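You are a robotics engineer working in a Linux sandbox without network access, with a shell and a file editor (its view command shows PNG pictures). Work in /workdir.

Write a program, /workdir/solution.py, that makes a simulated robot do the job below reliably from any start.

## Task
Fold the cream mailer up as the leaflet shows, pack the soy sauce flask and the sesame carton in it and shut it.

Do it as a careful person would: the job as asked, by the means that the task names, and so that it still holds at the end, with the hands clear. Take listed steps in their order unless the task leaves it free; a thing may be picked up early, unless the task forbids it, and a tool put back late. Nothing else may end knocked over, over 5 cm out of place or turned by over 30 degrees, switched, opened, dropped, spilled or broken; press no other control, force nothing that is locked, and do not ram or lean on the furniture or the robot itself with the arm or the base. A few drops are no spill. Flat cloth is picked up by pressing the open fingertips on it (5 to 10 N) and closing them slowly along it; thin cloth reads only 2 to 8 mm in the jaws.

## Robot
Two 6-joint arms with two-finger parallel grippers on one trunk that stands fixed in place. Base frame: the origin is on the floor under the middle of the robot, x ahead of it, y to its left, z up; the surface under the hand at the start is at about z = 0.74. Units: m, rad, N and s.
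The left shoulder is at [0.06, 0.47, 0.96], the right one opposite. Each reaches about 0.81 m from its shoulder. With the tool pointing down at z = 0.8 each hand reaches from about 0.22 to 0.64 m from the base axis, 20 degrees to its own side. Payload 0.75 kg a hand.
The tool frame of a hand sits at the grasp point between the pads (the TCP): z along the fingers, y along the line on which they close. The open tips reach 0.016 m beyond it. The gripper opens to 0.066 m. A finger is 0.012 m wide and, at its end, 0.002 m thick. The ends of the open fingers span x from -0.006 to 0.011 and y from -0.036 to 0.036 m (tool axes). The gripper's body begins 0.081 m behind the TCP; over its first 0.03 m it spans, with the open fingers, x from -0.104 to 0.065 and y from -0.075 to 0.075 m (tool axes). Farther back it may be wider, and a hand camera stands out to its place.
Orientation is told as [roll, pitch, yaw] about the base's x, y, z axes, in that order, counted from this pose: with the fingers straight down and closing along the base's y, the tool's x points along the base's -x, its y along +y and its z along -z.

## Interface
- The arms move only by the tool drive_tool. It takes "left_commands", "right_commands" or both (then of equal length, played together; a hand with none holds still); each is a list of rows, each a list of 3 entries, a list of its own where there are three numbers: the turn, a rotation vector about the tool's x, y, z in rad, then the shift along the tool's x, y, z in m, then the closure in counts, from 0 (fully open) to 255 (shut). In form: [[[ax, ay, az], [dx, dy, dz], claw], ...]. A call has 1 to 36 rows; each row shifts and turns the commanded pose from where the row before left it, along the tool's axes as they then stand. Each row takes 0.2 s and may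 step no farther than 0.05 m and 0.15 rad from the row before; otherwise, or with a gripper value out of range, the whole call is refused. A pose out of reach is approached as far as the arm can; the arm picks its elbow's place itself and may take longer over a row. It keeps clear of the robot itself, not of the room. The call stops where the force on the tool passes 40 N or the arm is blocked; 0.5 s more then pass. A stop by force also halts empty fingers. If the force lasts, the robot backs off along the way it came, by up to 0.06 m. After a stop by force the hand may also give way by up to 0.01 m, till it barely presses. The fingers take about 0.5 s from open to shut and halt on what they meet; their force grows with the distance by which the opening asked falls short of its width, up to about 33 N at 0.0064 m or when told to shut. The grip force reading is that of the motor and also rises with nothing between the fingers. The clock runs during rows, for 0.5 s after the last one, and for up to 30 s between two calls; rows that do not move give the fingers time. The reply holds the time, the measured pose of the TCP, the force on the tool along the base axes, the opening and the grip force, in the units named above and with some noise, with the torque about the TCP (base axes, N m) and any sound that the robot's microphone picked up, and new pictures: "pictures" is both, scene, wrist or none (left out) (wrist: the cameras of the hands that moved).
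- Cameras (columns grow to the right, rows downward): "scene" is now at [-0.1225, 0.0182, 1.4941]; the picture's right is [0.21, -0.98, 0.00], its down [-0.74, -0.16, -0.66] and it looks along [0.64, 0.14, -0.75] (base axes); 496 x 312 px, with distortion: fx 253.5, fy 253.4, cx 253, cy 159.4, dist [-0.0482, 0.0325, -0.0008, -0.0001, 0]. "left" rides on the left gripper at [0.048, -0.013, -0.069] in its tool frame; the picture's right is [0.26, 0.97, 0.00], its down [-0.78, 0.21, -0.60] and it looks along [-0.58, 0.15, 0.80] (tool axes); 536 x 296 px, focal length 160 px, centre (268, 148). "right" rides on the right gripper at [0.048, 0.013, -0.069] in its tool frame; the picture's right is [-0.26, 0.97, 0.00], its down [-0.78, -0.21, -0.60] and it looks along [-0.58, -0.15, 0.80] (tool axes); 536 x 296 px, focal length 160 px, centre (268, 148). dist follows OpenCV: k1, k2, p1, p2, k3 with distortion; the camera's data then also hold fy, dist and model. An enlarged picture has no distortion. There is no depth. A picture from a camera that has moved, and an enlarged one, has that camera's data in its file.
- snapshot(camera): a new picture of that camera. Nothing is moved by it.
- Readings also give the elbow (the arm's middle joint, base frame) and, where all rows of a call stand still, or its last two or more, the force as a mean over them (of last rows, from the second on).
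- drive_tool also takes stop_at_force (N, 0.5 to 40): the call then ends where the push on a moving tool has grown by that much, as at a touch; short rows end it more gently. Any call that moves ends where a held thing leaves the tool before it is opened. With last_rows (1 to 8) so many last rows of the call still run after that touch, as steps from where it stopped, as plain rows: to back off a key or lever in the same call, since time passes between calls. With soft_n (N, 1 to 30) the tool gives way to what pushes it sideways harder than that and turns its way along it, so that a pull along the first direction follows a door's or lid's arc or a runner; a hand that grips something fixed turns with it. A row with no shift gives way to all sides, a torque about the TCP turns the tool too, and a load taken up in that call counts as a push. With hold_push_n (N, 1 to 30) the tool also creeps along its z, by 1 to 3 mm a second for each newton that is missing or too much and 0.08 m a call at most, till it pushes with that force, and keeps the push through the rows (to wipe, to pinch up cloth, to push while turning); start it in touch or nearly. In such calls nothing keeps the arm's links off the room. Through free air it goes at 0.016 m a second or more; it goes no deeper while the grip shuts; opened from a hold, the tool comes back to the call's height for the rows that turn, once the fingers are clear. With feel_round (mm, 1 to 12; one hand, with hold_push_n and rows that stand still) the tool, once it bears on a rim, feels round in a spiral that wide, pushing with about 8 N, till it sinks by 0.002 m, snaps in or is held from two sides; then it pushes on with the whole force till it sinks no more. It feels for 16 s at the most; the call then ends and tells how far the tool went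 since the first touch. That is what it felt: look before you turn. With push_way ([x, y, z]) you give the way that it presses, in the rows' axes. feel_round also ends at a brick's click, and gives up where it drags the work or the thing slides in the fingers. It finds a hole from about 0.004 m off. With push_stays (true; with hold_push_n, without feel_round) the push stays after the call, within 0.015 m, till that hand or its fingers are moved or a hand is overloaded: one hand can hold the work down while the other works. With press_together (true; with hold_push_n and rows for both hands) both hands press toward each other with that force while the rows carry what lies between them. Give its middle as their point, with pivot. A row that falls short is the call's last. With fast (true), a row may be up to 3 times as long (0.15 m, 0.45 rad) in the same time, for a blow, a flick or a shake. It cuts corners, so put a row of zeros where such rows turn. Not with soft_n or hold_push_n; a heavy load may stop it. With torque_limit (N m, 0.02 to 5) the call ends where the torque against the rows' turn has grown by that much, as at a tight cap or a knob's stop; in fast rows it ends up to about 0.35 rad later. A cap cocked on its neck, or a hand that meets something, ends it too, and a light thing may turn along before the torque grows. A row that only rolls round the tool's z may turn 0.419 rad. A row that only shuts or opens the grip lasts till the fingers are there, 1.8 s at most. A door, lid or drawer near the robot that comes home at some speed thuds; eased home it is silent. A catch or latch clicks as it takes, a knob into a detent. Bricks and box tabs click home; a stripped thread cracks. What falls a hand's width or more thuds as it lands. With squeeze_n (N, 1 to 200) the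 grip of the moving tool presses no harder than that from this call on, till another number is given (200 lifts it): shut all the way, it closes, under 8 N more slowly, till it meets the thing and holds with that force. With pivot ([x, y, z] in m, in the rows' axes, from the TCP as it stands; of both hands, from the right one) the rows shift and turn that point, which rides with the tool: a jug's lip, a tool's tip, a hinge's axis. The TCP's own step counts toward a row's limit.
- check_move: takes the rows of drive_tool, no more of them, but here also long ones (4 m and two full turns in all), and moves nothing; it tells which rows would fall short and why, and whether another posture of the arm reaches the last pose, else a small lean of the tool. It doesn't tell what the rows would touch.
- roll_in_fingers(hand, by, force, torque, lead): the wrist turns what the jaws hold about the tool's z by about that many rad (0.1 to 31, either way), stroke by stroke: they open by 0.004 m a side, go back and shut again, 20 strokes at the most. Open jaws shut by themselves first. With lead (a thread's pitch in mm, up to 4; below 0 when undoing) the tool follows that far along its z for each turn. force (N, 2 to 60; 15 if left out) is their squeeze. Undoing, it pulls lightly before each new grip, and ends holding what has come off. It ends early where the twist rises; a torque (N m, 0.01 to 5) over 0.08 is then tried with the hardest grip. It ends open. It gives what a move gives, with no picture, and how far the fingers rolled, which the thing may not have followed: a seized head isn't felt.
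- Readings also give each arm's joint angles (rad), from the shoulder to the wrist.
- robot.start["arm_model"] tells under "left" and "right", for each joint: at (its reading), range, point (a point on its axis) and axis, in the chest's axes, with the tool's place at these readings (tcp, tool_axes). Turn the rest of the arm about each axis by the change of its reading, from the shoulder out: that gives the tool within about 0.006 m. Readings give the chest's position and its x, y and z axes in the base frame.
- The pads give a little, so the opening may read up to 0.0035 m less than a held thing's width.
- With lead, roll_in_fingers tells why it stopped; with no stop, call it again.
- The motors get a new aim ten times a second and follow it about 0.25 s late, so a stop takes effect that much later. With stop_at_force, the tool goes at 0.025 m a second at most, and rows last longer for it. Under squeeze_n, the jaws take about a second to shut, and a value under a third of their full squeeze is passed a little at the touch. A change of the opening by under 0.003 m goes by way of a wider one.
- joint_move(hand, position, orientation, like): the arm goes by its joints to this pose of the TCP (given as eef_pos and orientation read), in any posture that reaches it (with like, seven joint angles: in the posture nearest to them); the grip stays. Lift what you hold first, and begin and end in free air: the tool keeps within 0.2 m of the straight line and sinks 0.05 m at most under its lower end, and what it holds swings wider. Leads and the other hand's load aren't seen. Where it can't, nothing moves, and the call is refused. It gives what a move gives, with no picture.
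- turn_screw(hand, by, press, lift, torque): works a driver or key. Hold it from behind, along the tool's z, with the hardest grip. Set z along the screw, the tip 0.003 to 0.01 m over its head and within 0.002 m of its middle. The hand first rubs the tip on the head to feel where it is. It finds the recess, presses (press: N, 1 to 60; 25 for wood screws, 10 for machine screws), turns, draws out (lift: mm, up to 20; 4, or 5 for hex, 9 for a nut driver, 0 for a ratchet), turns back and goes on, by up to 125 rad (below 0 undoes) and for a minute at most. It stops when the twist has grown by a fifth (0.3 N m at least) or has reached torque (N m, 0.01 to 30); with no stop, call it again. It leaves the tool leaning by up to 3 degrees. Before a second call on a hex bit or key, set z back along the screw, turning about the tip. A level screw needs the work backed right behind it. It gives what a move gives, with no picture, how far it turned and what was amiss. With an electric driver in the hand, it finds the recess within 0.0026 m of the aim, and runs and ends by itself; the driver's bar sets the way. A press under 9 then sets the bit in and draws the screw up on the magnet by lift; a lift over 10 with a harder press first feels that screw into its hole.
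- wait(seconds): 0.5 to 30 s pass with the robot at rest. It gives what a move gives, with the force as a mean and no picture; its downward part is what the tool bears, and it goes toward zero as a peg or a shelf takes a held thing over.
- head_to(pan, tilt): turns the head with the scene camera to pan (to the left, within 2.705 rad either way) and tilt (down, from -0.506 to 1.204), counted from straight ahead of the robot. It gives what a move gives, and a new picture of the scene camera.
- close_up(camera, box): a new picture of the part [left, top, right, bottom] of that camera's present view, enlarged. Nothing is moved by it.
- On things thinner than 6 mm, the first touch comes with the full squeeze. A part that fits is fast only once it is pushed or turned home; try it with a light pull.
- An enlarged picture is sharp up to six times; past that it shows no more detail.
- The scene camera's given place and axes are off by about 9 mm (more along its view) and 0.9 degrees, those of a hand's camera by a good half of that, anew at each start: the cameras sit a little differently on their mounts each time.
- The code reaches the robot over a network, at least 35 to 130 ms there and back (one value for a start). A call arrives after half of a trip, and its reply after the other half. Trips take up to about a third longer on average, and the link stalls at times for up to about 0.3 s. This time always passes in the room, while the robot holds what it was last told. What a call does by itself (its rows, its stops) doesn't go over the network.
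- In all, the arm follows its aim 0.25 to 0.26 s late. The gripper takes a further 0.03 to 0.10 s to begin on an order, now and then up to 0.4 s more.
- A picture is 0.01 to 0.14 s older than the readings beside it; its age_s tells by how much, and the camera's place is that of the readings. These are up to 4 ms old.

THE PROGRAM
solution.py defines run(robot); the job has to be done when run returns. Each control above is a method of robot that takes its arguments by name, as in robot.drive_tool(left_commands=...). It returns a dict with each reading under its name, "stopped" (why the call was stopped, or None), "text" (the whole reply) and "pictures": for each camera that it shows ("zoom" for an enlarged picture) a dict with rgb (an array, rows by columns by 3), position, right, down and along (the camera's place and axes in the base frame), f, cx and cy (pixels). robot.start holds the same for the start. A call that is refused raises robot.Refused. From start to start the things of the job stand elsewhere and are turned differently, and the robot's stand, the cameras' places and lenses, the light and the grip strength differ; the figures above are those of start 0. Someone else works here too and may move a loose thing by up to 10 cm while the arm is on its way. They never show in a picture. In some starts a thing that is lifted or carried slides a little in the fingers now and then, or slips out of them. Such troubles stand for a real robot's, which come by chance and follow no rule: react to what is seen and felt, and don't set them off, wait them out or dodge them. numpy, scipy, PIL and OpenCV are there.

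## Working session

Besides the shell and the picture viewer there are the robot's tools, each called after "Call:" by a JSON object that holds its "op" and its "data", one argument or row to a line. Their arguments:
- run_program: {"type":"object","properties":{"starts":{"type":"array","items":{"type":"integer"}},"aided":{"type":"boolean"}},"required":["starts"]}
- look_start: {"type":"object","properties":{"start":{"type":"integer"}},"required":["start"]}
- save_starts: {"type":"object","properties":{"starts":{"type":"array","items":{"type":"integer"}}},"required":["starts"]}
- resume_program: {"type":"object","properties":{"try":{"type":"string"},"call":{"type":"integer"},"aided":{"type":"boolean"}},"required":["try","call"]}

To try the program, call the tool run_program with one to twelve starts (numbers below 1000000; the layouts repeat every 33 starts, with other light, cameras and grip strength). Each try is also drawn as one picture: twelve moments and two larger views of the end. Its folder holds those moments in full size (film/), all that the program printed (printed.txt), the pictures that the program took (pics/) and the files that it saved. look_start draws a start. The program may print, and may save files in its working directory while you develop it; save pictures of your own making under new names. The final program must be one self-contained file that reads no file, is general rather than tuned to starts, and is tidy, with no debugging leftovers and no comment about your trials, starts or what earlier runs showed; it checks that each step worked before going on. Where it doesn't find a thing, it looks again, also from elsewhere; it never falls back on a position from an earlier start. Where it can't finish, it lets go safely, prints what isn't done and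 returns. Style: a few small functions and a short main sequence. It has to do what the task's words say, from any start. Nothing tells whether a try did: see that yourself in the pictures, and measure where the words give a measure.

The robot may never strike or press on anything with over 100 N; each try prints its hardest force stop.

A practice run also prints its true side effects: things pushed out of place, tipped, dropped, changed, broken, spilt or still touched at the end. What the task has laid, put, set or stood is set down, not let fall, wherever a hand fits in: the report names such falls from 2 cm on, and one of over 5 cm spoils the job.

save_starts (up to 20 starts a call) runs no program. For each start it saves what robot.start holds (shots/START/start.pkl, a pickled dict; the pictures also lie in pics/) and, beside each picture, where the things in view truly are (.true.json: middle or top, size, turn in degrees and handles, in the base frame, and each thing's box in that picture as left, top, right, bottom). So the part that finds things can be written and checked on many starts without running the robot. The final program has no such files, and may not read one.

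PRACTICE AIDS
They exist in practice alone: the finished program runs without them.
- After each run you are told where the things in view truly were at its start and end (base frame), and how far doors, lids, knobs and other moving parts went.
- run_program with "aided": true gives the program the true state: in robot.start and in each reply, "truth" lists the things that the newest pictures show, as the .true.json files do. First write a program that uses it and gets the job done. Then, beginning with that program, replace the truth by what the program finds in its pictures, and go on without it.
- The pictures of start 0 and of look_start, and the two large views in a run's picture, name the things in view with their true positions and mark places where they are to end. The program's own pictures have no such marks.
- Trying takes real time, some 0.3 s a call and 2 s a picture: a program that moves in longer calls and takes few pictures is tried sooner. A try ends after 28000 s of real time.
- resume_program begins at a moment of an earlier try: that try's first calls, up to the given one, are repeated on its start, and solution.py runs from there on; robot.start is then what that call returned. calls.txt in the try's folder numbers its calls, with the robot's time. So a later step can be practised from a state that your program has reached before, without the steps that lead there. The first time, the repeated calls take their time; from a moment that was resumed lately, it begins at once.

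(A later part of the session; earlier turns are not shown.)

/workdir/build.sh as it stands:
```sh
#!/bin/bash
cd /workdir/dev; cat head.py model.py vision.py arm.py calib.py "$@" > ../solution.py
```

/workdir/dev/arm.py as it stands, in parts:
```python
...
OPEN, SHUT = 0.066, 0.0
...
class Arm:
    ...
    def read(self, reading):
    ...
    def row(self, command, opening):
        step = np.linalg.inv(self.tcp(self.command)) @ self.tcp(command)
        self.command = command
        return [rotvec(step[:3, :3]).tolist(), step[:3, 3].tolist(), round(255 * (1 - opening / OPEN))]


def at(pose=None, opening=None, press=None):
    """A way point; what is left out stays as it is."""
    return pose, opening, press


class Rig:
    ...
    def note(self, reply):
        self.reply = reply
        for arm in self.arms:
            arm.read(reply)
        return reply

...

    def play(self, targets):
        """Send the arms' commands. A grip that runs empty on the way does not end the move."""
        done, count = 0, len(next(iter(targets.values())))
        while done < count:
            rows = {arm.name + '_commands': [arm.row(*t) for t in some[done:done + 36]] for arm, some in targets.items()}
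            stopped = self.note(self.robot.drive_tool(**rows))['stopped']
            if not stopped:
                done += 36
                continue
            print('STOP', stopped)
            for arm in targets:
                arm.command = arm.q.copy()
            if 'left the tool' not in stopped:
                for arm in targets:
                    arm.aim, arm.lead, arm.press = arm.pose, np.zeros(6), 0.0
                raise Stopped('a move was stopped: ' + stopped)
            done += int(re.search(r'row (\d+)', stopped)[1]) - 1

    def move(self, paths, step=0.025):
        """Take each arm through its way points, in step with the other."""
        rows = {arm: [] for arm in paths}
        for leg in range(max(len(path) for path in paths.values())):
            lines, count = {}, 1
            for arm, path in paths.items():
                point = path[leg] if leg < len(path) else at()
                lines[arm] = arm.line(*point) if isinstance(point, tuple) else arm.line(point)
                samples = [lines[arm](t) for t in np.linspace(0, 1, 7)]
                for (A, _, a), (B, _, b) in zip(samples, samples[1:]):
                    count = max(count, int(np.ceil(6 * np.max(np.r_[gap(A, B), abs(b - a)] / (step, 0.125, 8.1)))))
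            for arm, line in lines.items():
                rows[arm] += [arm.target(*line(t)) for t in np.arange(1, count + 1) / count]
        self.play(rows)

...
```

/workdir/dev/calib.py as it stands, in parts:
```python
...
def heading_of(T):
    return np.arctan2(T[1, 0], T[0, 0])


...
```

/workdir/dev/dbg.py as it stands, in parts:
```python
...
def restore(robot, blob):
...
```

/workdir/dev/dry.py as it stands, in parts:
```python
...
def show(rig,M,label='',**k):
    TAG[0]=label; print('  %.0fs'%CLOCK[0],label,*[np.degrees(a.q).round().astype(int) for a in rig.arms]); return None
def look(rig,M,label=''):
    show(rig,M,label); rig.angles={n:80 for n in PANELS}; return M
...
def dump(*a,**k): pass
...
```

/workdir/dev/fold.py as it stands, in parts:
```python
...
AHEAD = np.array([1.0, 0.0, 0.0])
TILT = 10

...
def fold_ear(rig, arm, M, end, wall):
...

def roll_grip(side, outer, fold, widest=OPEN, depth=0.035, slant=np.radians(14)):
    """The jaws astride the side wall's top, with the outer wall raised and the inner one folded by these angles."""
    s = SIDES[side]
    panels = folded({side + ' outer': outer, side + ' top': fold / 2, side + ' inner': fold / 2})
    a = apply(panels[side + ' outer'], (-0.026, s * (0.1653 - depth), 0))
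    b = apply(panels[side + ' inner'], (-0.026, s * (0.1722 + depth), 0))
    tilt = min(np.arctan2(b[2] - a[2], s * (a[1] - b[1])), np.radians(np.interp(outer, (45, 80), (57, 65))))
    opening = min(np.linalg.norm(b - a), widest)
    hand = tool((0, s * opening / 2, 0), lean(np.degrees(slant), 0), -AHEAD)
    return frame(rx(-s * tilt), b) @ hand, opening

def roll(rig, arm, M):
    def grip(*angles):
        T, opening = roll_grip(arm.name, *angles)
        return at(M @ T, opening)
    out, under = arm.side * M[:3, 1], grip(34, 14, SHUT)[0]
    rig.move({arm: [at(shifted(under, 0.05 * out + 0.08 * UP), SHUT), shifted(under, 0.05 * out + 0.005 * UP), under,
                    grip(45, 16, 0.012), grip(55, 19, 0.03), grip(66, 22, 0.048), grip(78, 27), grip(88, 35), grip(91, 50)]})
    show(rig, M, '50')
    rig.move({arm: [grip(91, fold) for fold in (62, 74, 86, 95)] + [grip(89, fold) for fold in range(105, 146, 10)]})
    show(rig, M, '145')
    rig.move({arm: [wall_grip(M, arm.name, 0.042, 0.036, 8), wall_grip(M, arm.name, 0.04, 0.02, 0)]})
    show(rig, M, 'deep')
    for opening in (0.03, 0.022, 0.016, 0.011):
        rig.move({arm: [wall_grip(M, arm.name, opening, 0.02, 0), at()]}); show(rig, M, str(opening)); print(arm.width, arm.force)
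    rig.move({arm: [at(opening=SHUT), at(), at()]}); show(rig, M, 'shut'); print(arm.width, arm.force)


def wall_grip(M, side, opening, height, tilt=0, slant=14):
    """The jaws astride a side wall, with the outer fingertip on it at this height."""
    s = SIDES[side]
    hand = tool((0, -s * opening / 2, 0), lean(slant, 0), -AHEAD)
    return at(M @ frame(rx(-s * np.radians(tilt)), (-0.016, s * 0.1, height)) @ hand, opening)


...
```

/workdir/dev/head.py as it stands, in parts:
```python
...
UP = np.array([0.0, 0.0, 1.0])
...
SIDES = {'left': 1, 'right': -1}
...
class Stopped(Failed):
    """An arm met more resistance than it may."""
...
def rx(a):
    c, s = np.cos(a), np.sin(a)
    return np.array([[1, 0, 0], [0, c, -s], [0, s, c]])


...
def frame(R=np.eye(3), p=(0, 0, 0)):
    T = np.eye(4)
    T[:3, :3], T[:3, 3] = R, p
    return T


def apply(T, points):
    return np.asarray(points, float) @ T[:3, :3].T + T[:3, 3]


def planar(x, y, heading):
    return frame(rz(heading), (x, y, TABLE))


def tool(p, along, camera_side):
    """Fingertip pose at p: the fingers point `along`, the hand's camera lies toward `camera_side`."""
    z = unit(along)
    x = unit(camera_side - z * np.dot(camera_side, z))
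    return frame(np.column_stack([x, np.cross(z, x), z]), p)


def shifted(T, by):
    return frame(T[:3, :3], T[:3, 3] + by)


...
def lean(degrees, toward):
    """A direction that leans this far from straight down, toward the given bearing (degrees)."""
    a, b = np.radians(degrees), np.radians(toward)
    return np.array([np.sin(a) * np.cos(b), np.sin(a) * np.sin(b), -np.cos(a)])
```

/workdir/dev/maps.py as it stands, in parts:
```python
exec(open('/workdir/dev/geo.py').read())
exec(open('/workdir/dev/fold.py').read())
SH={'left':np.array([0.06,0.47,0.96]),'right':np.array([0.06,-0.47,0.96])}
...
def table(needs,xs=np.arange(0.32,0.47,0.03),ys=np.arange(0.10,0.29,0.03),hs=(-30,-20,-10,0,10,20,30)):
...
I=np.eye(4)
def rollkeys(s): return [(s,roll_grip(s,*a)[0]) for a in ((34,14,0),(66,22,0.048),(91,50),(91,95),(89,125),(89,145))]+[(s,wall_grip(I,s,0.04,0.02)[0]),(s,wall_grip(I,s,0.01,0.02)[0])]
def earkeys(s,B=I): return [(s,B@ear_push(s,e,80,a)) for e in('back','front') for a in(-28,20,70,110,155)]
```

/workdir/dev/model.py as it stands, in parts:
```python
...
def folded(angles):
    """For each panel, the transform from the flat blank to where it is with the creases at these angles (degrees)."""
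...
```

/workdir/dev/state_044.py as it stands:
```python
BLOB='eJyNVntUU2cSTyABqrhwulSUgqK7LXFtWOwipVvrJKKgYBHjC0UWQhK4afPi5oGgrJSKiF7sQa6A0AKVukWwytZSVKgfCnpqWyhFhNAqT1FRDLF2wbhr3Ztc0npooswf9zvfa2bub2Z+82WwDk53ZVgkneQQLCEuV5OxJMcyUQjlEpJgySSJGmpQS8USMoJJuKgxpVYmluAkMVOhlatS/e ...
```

```bash
cd /workdir; python3 - <<'E'
s=open('dev/fold.py').read()
a=s.index("def roll_grip"); b=s.index("    show(rig, M, '145')")
s=s[:a]+'''def roll_grip(side, outer, fold):
    """The hand's pose and opening for a side panel whose outer wall is raised, and inner wall folded, by these angles.

    At first the shut fingers bear the panel from below; in the end the jaws sit astride its top."""
    s, depth = SIDES[side], 0.035
    panels = folded({side + ' outer': outer, side + ' top': fold / 2, side + ' inner': fold / 2})
    slope = np.radians(max(outer + fold, 55))
    a = apply(panels[side + ' outer'], (-0.026, s * (0.1653 - depth), 0))
    b = apply(panels[side + ' inner'], (-0.026, s * 0.2362, 0)) - (0.064 - depth) * np.array([0, s * np.cos(slope), np.sin(slope)])
    tilt = np.radians(np.interp(outer, (45, 80), (57, 65)))
    opening = np.interp(outer, (40, 78), (SHUT, OPEN))
    if fold > 45:
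        tilt, opening = min(np.arctan2(b[2] - a[2], s * (a[1] - b[1])), tilt), min(np.linalg.norm(b - a), OPEN)
    return frame(rx(-s * tilt), b) @ tool((0, s * opening / 2, 0), lean(SLANT, 0), -AHEAD), opening


def roll_step(M, side, outer, fold):
    T, opening = roll_grip(side, outer, fold)
    return at(M @ T, opening)


def get_under(rig, arm, M, outer):
    under, out = M @ roll_grip(arm.name, outer, 0.3 * outer)[0], arm.side * M[:3, 1]
    rig.move({arm: [at(shifted(under, 0.065 * out + 0.07 * UP), SHUT), shifted(under, 0.065 * out), under]})


def roll(rig, arm, M):
    rig.move({arm: [roll_step(M, arm.name, *angles) for angles in
                    [(45, 14), (55, 18), (66, 22), (78, 27), (88, 35)] + [(91, fold) for fold in (50, 62, 74, 86, 95)] +
                    [(89, fold) for fold in range(105, 146, 10)]]})
'''+s[b:]
s=s.replace("TILT = 10","TILT, SLANT, LIFT = 10, 14, 0.065")
s+='''

def right_side(rig, M, goal):
    L, R = rig.left, rig.right
    L.aim = L.pose
    hold, aloft = np.linalg.inv(M) @ L.aim, shifted(goal, LIFT * UP)
    rig.move({L: [shifted(M, LIFT * UP) @ hold, aloft @ hold]})
    aloft = L.pose @ np.linalg.inv(hold)
    show(rig, aloft, 'aloft')
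    for end in ('back', 'front'):
        fold_ear(rig, R, aloft, end, 85)
        show(rig, aloft, 'ear done')
    get_under(rig, R, aloft, -5)
    show(rig, aloft, 'under')
    steps = np.linspace(1 / 6, 1, 6)
    boxes = [shifted(goal, (1 - t) * LIFT * UP) for t in steps]
    rig.move({L: [box @ hold for box in boxes] + [at(press=10)], R: [roll_step(box, 'right', 42 * t, 13 * t) for box, t in zip(boxes, steps)]})
    M = look(rig, goal, 'down')
    dump(rig, M, 'down.pkl', W=rig.W)
    roll(rig, R, M)
    return M
'''
open('dev/fold.py','w').write(s)
s=open('dev/maps.py').read()
s=s.replace("((34,14,0),(66,22,0.048),","((34,14),(66,22),")
open('dev/maps.py','w').write(s)
E
cat > /tmp/m1.py <<'E'
exec(open('/workdir/dev/maps.py').read())
hs=(0,5,10,15,20); ys=np.arange(0.07,0.2,0.03); xs=np.arange(0.32,0.45,0.03)
B=frame(p=(0,0,LIFT))
print('F'); table(earkeys('right',B)+[('right',B@roll_grip('right',0,0)[0]),('left',B@wall_grip(I,'left',0.01,0.02)[0])],hs=hs,ys=ys,xs=xs)
E
python3 /tmp/m1.py
cat > dev/e17.py <<'E'
def run(robot):
    rig, M, d = restore(robot, BLOB)
    rig.W = d['W']
    L, R = rig.left, rig.right
    for a in rig.arms: a.read(robot.start)
    rig.move({R: [at(press=0), shifted(R.aim, 0.04 * UP), shifted(R.aim, (0, -0.1, 0.15))]})
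    M = look(rig, M, 'start')
    M = right_side(rig, M, planar(0.365, 0.115, np.radians(11)))
    dump(rig, M, W=rig.W)
    rig.move({R: [at(opening=0.03), at(), shifted(R.aim, 0.08 * UP)]}); show(rig, M, 'open')
E
./build.sh fold.py dbg.py state_044.py e17.py; python3 dev/dry.py | grep -v '^0\.'
```

```text
F
                h=0            |           h=5            |           h=10           |           h=15           |           h=20          
      0.07 0.10 0.13 0.16 0.19 | 0.07 0.10 0.13 0.16 0.19 | 0.07 0.10 0.13 0.16 0.19 | 0.07 0.10 0.13 0.16 0.19 | 0.07 0.10 0.13 0.16 0.19
0.44  16R1 13R1 10R1  6R1  0R1 | 10R1  6R1  2R1   rr   rr |  1R1   r1   rr   rr   rr |   rr   rr   rr   rr   rr |   rr   rr   rr   rr   rr
0.41  19Rs 16Rs 14Rs 12R1  8R1 | 16R1 13R1  9R1  5R1   r1 |  9R1  6R1  1R1   rr   rr |  1R1   rr   rr   rr   rr |   rr   rr   rr   rr   rr
0.38  17Rs 15Rs 12Rs 10Rs  9Rs | 20R1 18R1 15R1 11R1  7R1 | 15R1 12R1  8R1  4R1   r1 |  9R1  5R1   r1   rr   rr |  0R1   rr   rr   rr   rr
0.35  16Rs 14Rs 11Rs  8Rs  7Rs | 20Rs 18Rs 16Rs 14Rs 12R1 | 20R1 17R1 14R1 10R1  5R1 | 15R1 11R1  8R1  2R1   rr |  8R1  4R1   r1   rr   rr
0.32  16Rs 13Rs 10Rs  7Rs  4Rs | 19Rs 16Rs 14Rs 12Rs 10Rs | 23Rs 21Rs 19R1 15R1 11R1 | 19R1 17R1 13R1  9R1  4R1 | 14R1 11R1  6R1  0R1   rr
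  3s start [-36  19 128  16  19 -41] [ 46  12 107  20  42 -40]
  5s aloft [-52  12 121  19  40 -76] [ 46  12 107  20  42 -40]
  11s back ear [-52  12 121  19  40 -76] [ 46  43  86  91  31 -25]
  20s ear done [-52  12 121  19  40 -76] [ 34  28  96  77  48 -18]
  25s front ear [-52  12 121  19  40 -76] [ 47  40  90  83  46 -19]
  35s ear done [-52  12 121  19  40 -76] [ 36  22 107  81  47 -23]
  38s under [-52  12 121  19  40 -76] [ 32  37 121 118  45 -71]
  40s down [-52  21 123  25  29 -84] [ 39  30 118 116  38 -60]
  43s 145 [-52  21 123  25  29 -84] [60 40 84  4 31 56]
  45s deep [-52  21 123  25  29 -84] [ 64  53  61 -10  57  65]
  46s 0.03 [-52  21 123  25  29 -84] [ 63  52  62 -10  56  65]
  47s 0.022 [-52  21 123  25  29 -84] [ 63  51  64 -10  55  65]
  48s 0.016 [-52  21 123  25  29 -84] [ 63  51  65 -10  55  65]
  49s 0.011 [-52  21 123  25  29 -84] [ 63  50  66 -10  54  65]
  50s shut [-52  21 123  25  29 -84] [ 63  50  66 -10  54  65]
  52s open [-52  21 123  25  29 -84] [63 43 62 -9 64 62]
time 51.80000000000001
```

Call:
{"op": "resume_program", "data": {
  "try": "044_start1",
  "call": 140,
  "aided": true
}}

```text
start 1: the program ran to its end; ended at 316 s after 34 calls; force stops 0; side effects: mailer left side is still touched; mailer left inner is still touched; picture: runs/045_start1/film.png
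truly, at the start (base frame, m): cream mailer middle [0.362, 0.128, 0.741], turned -91.0 degrees; soy sauce flask middle [0.405, -0.341, 0.759], turned 124.0 degrees; cream mailer inside top [0.366, 0.128, 0.743], turned -91.0 degrees; sesame carton middle [0.357, -0.268, 0.758], turned 117.0 degrees; cream mailer front wall middle [0.269, 0.129, 0.741], turned to 0.0 degrees (shut 90.0, open 0.0); cream mailer right outer wall middle [0.36, -0.004, 0.741], turned to -0.0 degrees (shut 90.0, open 0.0); cream mailer back wall middle [0.454, 0.127, 0.741], turned to -0.0 degrees (shut 90.0, open 0.0); cream mailer right front ear middle [0.269, 0.008, 0.741], turned to -0.0 degrees (shut 90.0, open 0.0); cream mailer right wall top middle [0.36, -0.041, 0.741], turned to 0.0 degrees (shut 90.0, open 0.0); cream mailer right back ear middle [0.452, 0.006, 0.741], turned to 0.0 degrees (shut 90.0, open 0.0); cream mailer left outer wall middle [0.363, 0.26, 0.741], turned to -0.0 degrees (shut 90.0, open 0.0); cream mailer left front ear middle [0.272, 0.25, 0.741], turned to -0.0 degrees (shut 90.0, open 0.0); yellow board middle [0.384, -0.304, 0.744], turned 121.0 degrees; cream mailer left back ear middle [0.454, 0.249, 0.741], turned to 0.0 degrees (shut 90.0, open 0.0); cream mailer right inner wall middle [0.36, -0.077, 0.741], turned to 0.0 degrees (shut 90.0, open 0.0); cream mailer left wall top middle [0.363, 0.297, 0.741], turned to 0.0 degrees (shut 90.0, open 0.0)
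truly, at the end (base frame, m): cream mailer middle [0.354, 0.129, 0.742], turned -79.0 degrees; soy sauce flask middle [0.405, -0.341, 0.759], turned 124.0 degrees; cream mailer inside top [0.358, 0.13, 0.744], turned -79.0 degrees; sesame carton middle [0.357, -0.268, 0.758], turned 117.0 degrees; cream mailer left front ear middle [0.302, 0.216, 0.775], turned to 89.5 degrees (shut 90.0, open 0.0); cream mailer left inner wall middle [0.336, 0.22, 0.777], turned to 99.6 degrees (shut 90.0, open 0.0); cream mailer left outer wall middle [0.335, 0.226, 0.775], turned to 89.7 degrees (shut 90.0, open 0.0); cream mailer left wall top middle [0.336, 0.223, 0.809], turned to 80.7 degrees (shut 90.0, open 0.0); cream mailer right lid wing middle [0.435, 0.032, 0.867], turned to -0.2 degrees (shut 90.0, open 0.0); cream mailer front wall middle [0.295, 0.118, 0.775], turned to 86.9 degrees (shut 90.0, open 0.0); cream mailer lid middle [0.413, 0.142, 0.867], turned to -1.5 degrees (shut 90.0, open 0.0); cream mailer right front ear middle [0.315, -0.002, 0.775], turned to -7.6 degrees (shut 90.0, open 0.0); cream mailer left lid wing middle [0.391, 0.251, 0.866], turned to 0.6 degrees (shut 90.0, open 0.0); cream mailer back wall middle [0.412, 0.141, 0.776], turned to 90.3 degrees (shut 90.0, open 0.0); cream mailer right back ear middle [0.429, 0.021, 0.775], turned to 14.0 degrees (shut 90.0, open 0.0); cream mailer tuck flap middle [0.415, 0.143, 0.954], turned to -1.1 degrees (shut 90.0, open 0.0)
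truly, parts that move: cream mailer front wall turns from 90 (shut) to 0 (open) degrees: 0 at the start, 0 to 87.2 on the way, 86.9 at the end; cream mailer right outer wall turns from 90 (shut) to 0 (open) degrees: -0 at the start, -0.7 to 1.5 on the way, -0.4 at the end; cream mailer back wall turns from 90 (shut) to 0 (open) degrees: -0 at the start, -0 to 90.6 on the way, 90.3 at the end; cream mailer right front ear turns from 90 (shut) to 0 (open) degrees: -0 at the start, -7.6 to -0 on the way, -7.6 at the end; cream mailer right wall top turns from 90 (shut) to 0 (open) degrees: 0 at the start, -0.5 to 28 on the way, 27.9 at the end; cream mailer right back ear turns from 90 (shut) to 0 (open) degrees: 0 at the start, -10.6 to 30.7 on the way, 14 at the end; cream mailer left outer wall turns from 90 (shut) to 0 (open) degrees: -0 at the start, -0 to 90.4 on the way, 89.7 at the end; cream mailer left front ear turns from 90 (shut) to 0 (open) degrees: -0 at the start, -0 to 90.7 on the way, 89.5 at the end
0 start |  @376,176,742 -11/0 Lfe=90 Linner=100 Louter=90 Ltop=81 Lbe=90 front=87 back=86 | L [-18  97  27] R [  19 -279  174]
1 aloft |  @355,122,815 9/1 Lfe=90 Linner=100 Louter=90 Ltop=81 Lbe=90 front=87 back=86 Rfe=-7 | L [-21  96  27] R [ -46 -222   99]
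2 back ear |  @361,129,815 12/2 Lfe=90 Linner=100 Louter=90 Ltop=81 Rbe=31 Lbe=90 Rwing=8 front=87 back=90 | L [-17 100  26] R [ 79 -90  58]
3 ear done |  @352,122,813 8/2 Lfe=90 Linner=100 Louter=90 Ltop=81 Lbe=90 front=87 Rbe=14 back=91 | L [-22  96  26] R [  32 -165  124]
4 front ear |  @356,125,811 10/2 Lfe=90 Linner=100 Louter=90 Ltop=81 Lbe=90 Rfe=-8 front=87 Rbe=14 back=91 | L [-20  97  26] R [-30 -59  55]
5 ear done |  @357,124,812 10/2 Lfe=90 Linner=100 Louter=90 Ltop=81 Lbe=90 front=87 Rfe=-8 back=91 Rbe=14 | L [-19  96  26] R [ -19 -164  121]
6 under |  @362,131,811 11/2 Lfe=90 Linner=100 Louter=90 Ltop=81 Lbe=90 front=87 back=91 Rfe=-8 | L [-15 102  26] R [  -6 -229  -20]
7 down |  @353,127,745 10/2 Lfe=90 Linner=99 Louter=90 Ltop=81 Lbe=90 front=87 Rtop=28 Rfe=-8 | L [-22 104  27] R [ -19 -168  102]
STATE down.pkl t 302.5
8 145 |  @352,127,744 10/1 Lfe=90 Linner=100 Louter=90 Ltop=81 Lbe=90 Rfe=-8 Rbe=14 front=87 Rtop=28 | L [-21  97  27] R [-16 -77  66]
9 deep |  @355,130,743 12/1 Lfe=90 Linner=100 Louter=90 Ltop=81 Lbe=90 Rfe=-8 Rbe=14 front=87 back=90 Rtop=28 | L [-21  98  26] R [ -7 -69  49]
10 0.03 |  @355,129,742 11/1 Lfe=90 Linner=100 Louter=90 Ltop=81 Lbe=90 Rfe=-8 Rbe=14 front=87 Rtop=28 back=90 | L [-21  98  26] R [ -6 -77  45]
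0.03 [ 5.1 12.4 -2.4]
11 0.022 |  @355,129,742 11/0 Lfe=90 Linner=100 Louter=90 Ltop=81 Lbe=90 Rfe=-8 Rbe=14 front=87 Rtop=28 back=90 | L [-21  98  26] R [ -7 -80  46]
0.0221 [ 4.9 12.8 -2.9]
12 0.016 |  @355,129,742 11/0 Lfe=90 Linner=100 Louter=90 Ltop=81 Lbe=90 Rfe=-8 Rbe=14 front=87 Rtop=28 back=90 | L [-21  98  26] R [ -7 -83  46]
0.0158 [ 5.4 12.3 -2.6]
13 0.011 |  @355,129,742 11/0 Lfe=90 Linner=100 Louter=90 Ltop=81 Lbe=90 Rfe=-8 Rbe=14 Rtop=28 front=87 back=90 | L [-21  98  26] R [ -7 -86  45]
0.011 [ 5.  11.6 -3.4]
14 shut |  @354,129,742 11/0 Lfe=90 Linner=100 Louter=90 Ltop=81 Lbe=90 Rfe=-8 Rbe=14 Rtop=28 front=87 back=90 | L [-21  98  26] R [ -7 -86  45]
0.0001 [ 4.7  7.8 -2.9]
STATE state.pkl t 313.8
15 open |  @354,129,742 11/0 Lfe=90 Linner=100 Louter=90 Ltop=81 Lbe=90 front=87 Rfe=-8 back=90 Rbe=14 | L [-21  98  26] R [ -8 -89 126]
```

```bash
cd /workdir
python3 - <<'E'
s=open('dev/arm.py').read()
old=s[s.index("    def play(self, targets):"):s.index("    def move(self")]
new='''    def play(self, targets):
        """Send the arms' commands. Any stop makes both arms slack; after a grip that merely ran empty the move goes on."""
        done, count = 0, len(next(iter(targets.values())))
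        while done < count:
            rows = {arm.name + '_commands': [arm.row(*t) for t in some[done:done + 36]] for arm, some in targets.items()}
            stopped = self.note(self.robot.drive_tool(**rows))['stopped']
            if not stopped:
                done += 36
                continue
            print('STOP', stopped)
            for arm in self.arms:
                targets.setdefault(arm, [(arm.command, arm.opening)] * count)
                arm.command = arm.q.copy()
            if 'left the tool' not in stopped:
                for arm in self.arms:
                    arm.aim, arm.lead, arm.press = arm.pose, np.zeros(6), 0.0
                raise Stopped('a move was stopped: ' + stopped)
            done += int(re.search(r'row (\\d+)', stopped)[1]) - 1

'''
s=s.replace(old,new)
open('dev/arm.py','w').write(s)
s=open('dev/e17.py').read()
s=s.replace("    rig.move({R: [at(press=0), shifted(R.aim, 0.04","    R.command = R.q.copy(); R.press = 0\n    rig.move({R: [shifted(R.aim, 0.04")
open('dev/e17.py','w').write(s)
s=open('dev/fold.py').read()
s=s.replace("""        show(rig, aloft, 'ear done')
""","""        aloft = L.pose @ np.linalg.inv(hold)
        show(rig, aloft, 'ear done')
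""")
s=s.replace("""    M = look(rig, goal, 'down')
""","""    M = L.pose @ np.linalg.inv(hold)
    M = planar(*M[:2, 3], heading_of(M))
    print(np.linalg.inv(M) @ look(rig, M, 'down'))
""")
open('dev/fold.py','w').write(s)
E
./build.sh fold.py dbg.py state_044.py e17.py; python3 dev/dry.py | grep '!!'
```

```text
(no output)
```

Call:
{"op": "resume_program", "data": {
  "try": "044_start1",
  "call": 140,
  "aided": true
}}

```text
start 1: the program ran to its end; ended at 316 s after 34 calls; force stops 0; side effects: mailer left side is still touched; mailer left inner is still touched; picture: runs/046_start1/film.png
truly, at the start (base frame, m): cream mailer middle [0.362, 0.128, 0.741], turned -91.0 degrees; soy sauce flask middle [0.405, -0.341, 0.759], turned 124.0 degrees; cream mailer inside top [0.366, 0.128, 0.743], turned -91.0 degrees; sesame carton middle [0.357, -0.268, 0.758], turned 117.0 degrees; cream mailer front wall middle [0.269, 0.129, 0.741], turned to 0.0 degrees (shut 90.0, open 0.0); cream mailer right outer wall middle [0.36, -0.004, 0.741], turned to -0.0 degrees (shut 90.0, open 0.0); cream mailer back wall middle [0.454, 0.127, 0.741], turned to -0.0 degrees (shut 90.0, open 0.0); cream mailer right front ear middle [0.269, 0.008, 0.741], turned to -0.0 degrees (shut 90.0, open 0.0); cream mailer right wall top middle [0.36, -0.041, 0.741], turned to 0.0 degrees (shut 90.0, open 0.0); cream mailer right back ear middle [0.452, 0.006, 0.741], turned to 0.0 degrees (shut 90.0, open 0.0); cream mailer left outer wall middle [0.363, 0.26, 0.741], turned to -0.0 degrees (shut 90.0, open 0.0); cream mailer left front ear middle [0.272, 0.25, 0.741], turned to -0.0 degrees (shut 90.0, open 0.0); yellow board middle [0.384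, -0.304, 0.744], turned 121.0 degrees; cream mailer left back ear middle [0.454, 0.249, 0.741], turned to 0.0 degrees (shut 90.0, open 0.0); cream mailer right inner wall middle [0.36, -0.077, 0.741], turned to 0.0 degrees (shut 90.0, open 0.0); cream mailer left wall top middle [0.363, 0.297, 0.741], turned to 0.0 degrees (shut 90.0, open 0.0)
truly, at the end (base frame, m): cream mailer middle [0.352, 0.127, 0.742], turned -80.0 degrees; soy sauce flask middle [0.405, -0.341, 0.759], turned 124.0 degrees; cream mailer inside top [0.356, 0.128, 0.744], turned -80.0 degrees; sesame carton middle [0.357, -0.268, 0.758], turned 117.0 degrees; cream mailer left front ear middle [0.302, 0.215, 0.775], turned to 89.5 degrees (shut 90.0, open 0.0); cream mailer left inner wall middle [0.336, 0.218, 0.777], turned to 98.7 degrees (shut 90.0, open 0.0); cream mailer left outer wall middle [0.335, 0.224, 0.775], turned to 89.7 degrees (shut 90.0, open 0.0); cream mailer left wall top middle [0.335, 0.221, 0.809], turned to 81.6 degrees (shut 90.0, open 0.0); cream mailer right inner wall middle [0.371, 0.017, 0.82], turned to 38.8 degrees (shut 90.0, open 0.0); cream mailer left back ear middle [0.37, 0.227, 0.775], turned to 89.5 degrees (shut 90.0, open 0.0); cream mailer right wall top middle [0.376, -0.01, 0.798], turned to 56.4 degrees (shut 90.0, open 0.0); cream mailer right lid wing middle [0.437, 0.029, 0.867], turned to 0.6 degrees (shut 90.0, open 0.0); cream mailer right front ear middle [0.335, 0.026, 0.776], turned to 85.5 degrees (shut 90.0, open 0.0); cream mailer right outer wall middle [0.373, 0.009, 0.769], turned to 50.4 degrees (shut 90.0, open 0.0); cream mailer front wall middle [0.292, 0.117, 0.775], turned to 86.9 degrees (shut 90.0, open 0.0); cream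 mailer right back ear middle [0.403, 0.038, 0.777], turned to 86.7 degrees (shut 90.0, open 0.0)
truly, parts that move: cream mailer front wall turns from 90 (shut) to 0 (open) degrees: 0 at the start, 0 to 87 on the way, 86.9 at the end; cream mailer right outer wall turns from 90 (shut) to 0 (open) degrees: -0 at the start, -0.6 to 90.4 on the way, 50.4 at the end; cream mailer back wall turns from 90 (shut) to 0 (open) degrees: -0 at the start, -0 to 86 on the way, 86 at the end; cream mailer right front ear turns from 90 (shut) to 0 (open) degrees: -0 at the start, -6.8 to 144.8 on the way, 85.5 at the end; cream mailer right wall top turns from 90 (shut) to 0 (open) degrees: 0 at the start, 0 to 99.1 on the way, 56.4 at the end; cream mailer right back ear turns from 90 (shut) to 0 (open) degrees: 0 at the start, -10.5 to 146.9 on the way, 86.7 at the end; cream mailer left outer wall turns from 90 (shut) to 0 (open) degrees: -0 at the start, -0 to 90.3 on the way, 89.7 at the end; cream mailer left front ear turns from 90 (shut) to 0 (open) degrees: -0 at the start, -0 to 89.9 on the way, 89.5 at the end
e=90 Linner=100 Louter=90 Ltop=81 Lbe=90 front=87 back=86 Rfe=-7 | L [-21  96  27] R [ -51 -223   88]
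2 back ear |  @358,124,815 11/1 Lfe=90 Rbe=146 Linner=100 Louter=90 Ltop=81 Lbe=90 back=86 front=87 Rfe=-7 | L [-19  97  27] R [ 41 -61  39]
3 ear done |  @358,123,815 10/1 Lfe=90 Linner=100 Louter=90 Ltop=81 Lbe=90 front=87 Rbe=87 back=86 | L [-21  96  27] R [  22 -165  109]
4 front ear |  @355,121,814 9/1 Lfe=90 Rfe=145 Linner=100 Louter=90 Ltop=81 Lbe=90 Rbe=87 front=87 back=86 | L [-21  95  27] R [-33 -64  38]
5 ear done |  @355,122,814 9/1 Lfe=90 Linner=100 Louter=90 Ltop=81 Lbe=90 front=87 Rfe=86 | L [-21  96  27] R [ -20 -163  107]
6 under |  @357,124,814 10/1 Lfe=90 Linner=100 Louter=90 Ltop=80 Lbe=90 front=87 back=86 Rfe=85 | L [-19  97  27] R [ -21 -217  -30]
7 down |  @354,126,746 11/2 Lfe=90 Linner=99 Louter=90 Rinner=6 Ltop=82 Lbe=90 Rtop=7 Router=41 front=87 Rfe=85 Rbe=87 | L [-21  96  27] R [ -24 -180   87]
[[ 1.     -0.0039  0.      0.0001]
 [ 0.0039  1.      0.     -0.0007]
 [ 0.      0.      1.      0.    ]
 [ 0.      0.      0.      1.    ]]
STATE down.pkl t 301.7
8 145 |  @354,130,741 11/0 Lfe=90 Rtop=99 Linner=99 Louter=90 Ltop=81 Rfe=90 Rinner=13 Router=90 Lbe=90 Rbe=90 front=87 | L [-20  99  26] R [-14 -82  55]
9 deep |  @355,130,741 11/0 Lfe=90 Rinner=39 Linner=99 Louter=90 Rtop=99 Rfe=90 Router=90 Ltop=81 Rbe=90 Lbe=90 front=87 back=86 | L [-20  99  26] R [-10 -76  35]
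10 0.03 |  @355,131,741 11/0 Lfe=90 Rinner=52 Rfe=90 Linner=99 Louter=90 Router=90 Rtop=99 Ltop=82 Rbe=90 Lbe=90 front=87 | L [-20 100  26] R [-11 -80  32]
0.0298 [ 5.6 12.6 -2.2]
11 0.022 |  @355,130,741 11/0 Lfe=90 Rfe=90 Rinner=61 Router=90 Linner=99 Louter=90 Rtop=99 Ltop=82 Rbe=90 Lbe=90 front=87 | L [-20  99  26] R [-11 -84  32]
0.0226 [ 5.5 11.8  0.3]
12 0.016 |  @354,130,741 11/0 Lfe=90 Rfe=89 Rinner=68 Router=89 Linner=99 Louter=90 Rtop=94 Ltop=82 Rbe=89 Lbe=90 front=87 | L [-20  99  26] R [-12 -86  32]
0.0198 [ 5.  12.5 -0.4]
13 0.011 |  @354,129,742 10/0 Lfe=90 Rfe=89 Rinner=74 Router=89 Linner=99 Louter=90 Rtop=91 Ltop=82 Rbe=89 Lbe=90 front=87 | L [-20  99  26] R [-13 -87  33]
0.0185 [ 4.2 12.2  0.5]
14 shut |  @354,129,742 10/0 Lfe=90 Rfe=89 Rinner=74 Router=89 Linner=99 Louter=90 Rtop=90 Ltop=82 Rbe=89 Lbe=90 front=87 | L [-20  98  26] R [-13 -88  33]
0.0184 [ 5.8 10.7  0.3]
STATE state.pkl t 313.4
15 open |  @352,127,742 10/0 Lfe=90 Linner=99 Louter=90 Ltop=82 Rinner=39 Lbe=90 Rtop=56 Rfe=86 Router=50 front=87 Rbe=87 | L [-22  97  26] R [-13 -92 108]
```

```bash
cd /workdir && ls && ls dev && cat build.sh && wc -l dev/*.py
```

```text
build.sh
dev
mont.py
pics
runs
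shots
solution.py
start0
v.py
an2.py
arm.py
base.py
blob.py
calib.py
dbg.py
dry.py
e1.py
e10.py
e11.py
e12.py
e13.py
e14.py
e15.py
e16.py
e17.py
e2.py
e3.py
e4.py
e5.py
e6.py
e7.py
e8.py
e9.py
fit0.py
fold.py
geo.py
head.py
lib.py
maps.py
model.py
state.py
state0.py
state_034_100.py
state_040_122.py
state_043_121.py
state_044.py
tools.py
vision.py
w1.py
#!/bin/bash
cd /workdir/dev; cat head.py model.py vision.py arm.py calib.py "$@" > ../solution.py
   48 dev/an2.py
  206 dev/arm.py
   37 dev/base.py
    3 dev/blob.py
  103 dev/calib.py
   73 dev/dbg.py
   43 dev/dry.py
   37 dev/e1.py
   21 dev/e10.py
   29 dev/e11.py
   28 dev/e12.py
   23 dev/e13.py
   21 dev/e14.py
   39 dev/e15.py
   11 dev/e16.py
   11 dev/e17.py
   15 dev/e2.py
   19 dev/e3.py
    3 dev/e4.py
   20 dev/e5.py
   21 dev/e6.py
   40 dev/e7.py
   19 dev/e8.py
   28 dev/e9.py
   41 dev/fit0.py
  236 dev/fold.py
   62 dev/geo.py
   90 dev/head.py
    3 dev/lib.py
   25 dev/maps.py
   73 dev/model.py
    1 dev/state.py
    1 dev/state0.py
    1 dev/state_034_100.py
    1 dev/state_040_122.py
    1 dev/state_043_121.py
    1 dev/state_044.py
    5 dev/tools.py
   90 dev/vision.py
   23 dev/w1.py
 1552 total
```

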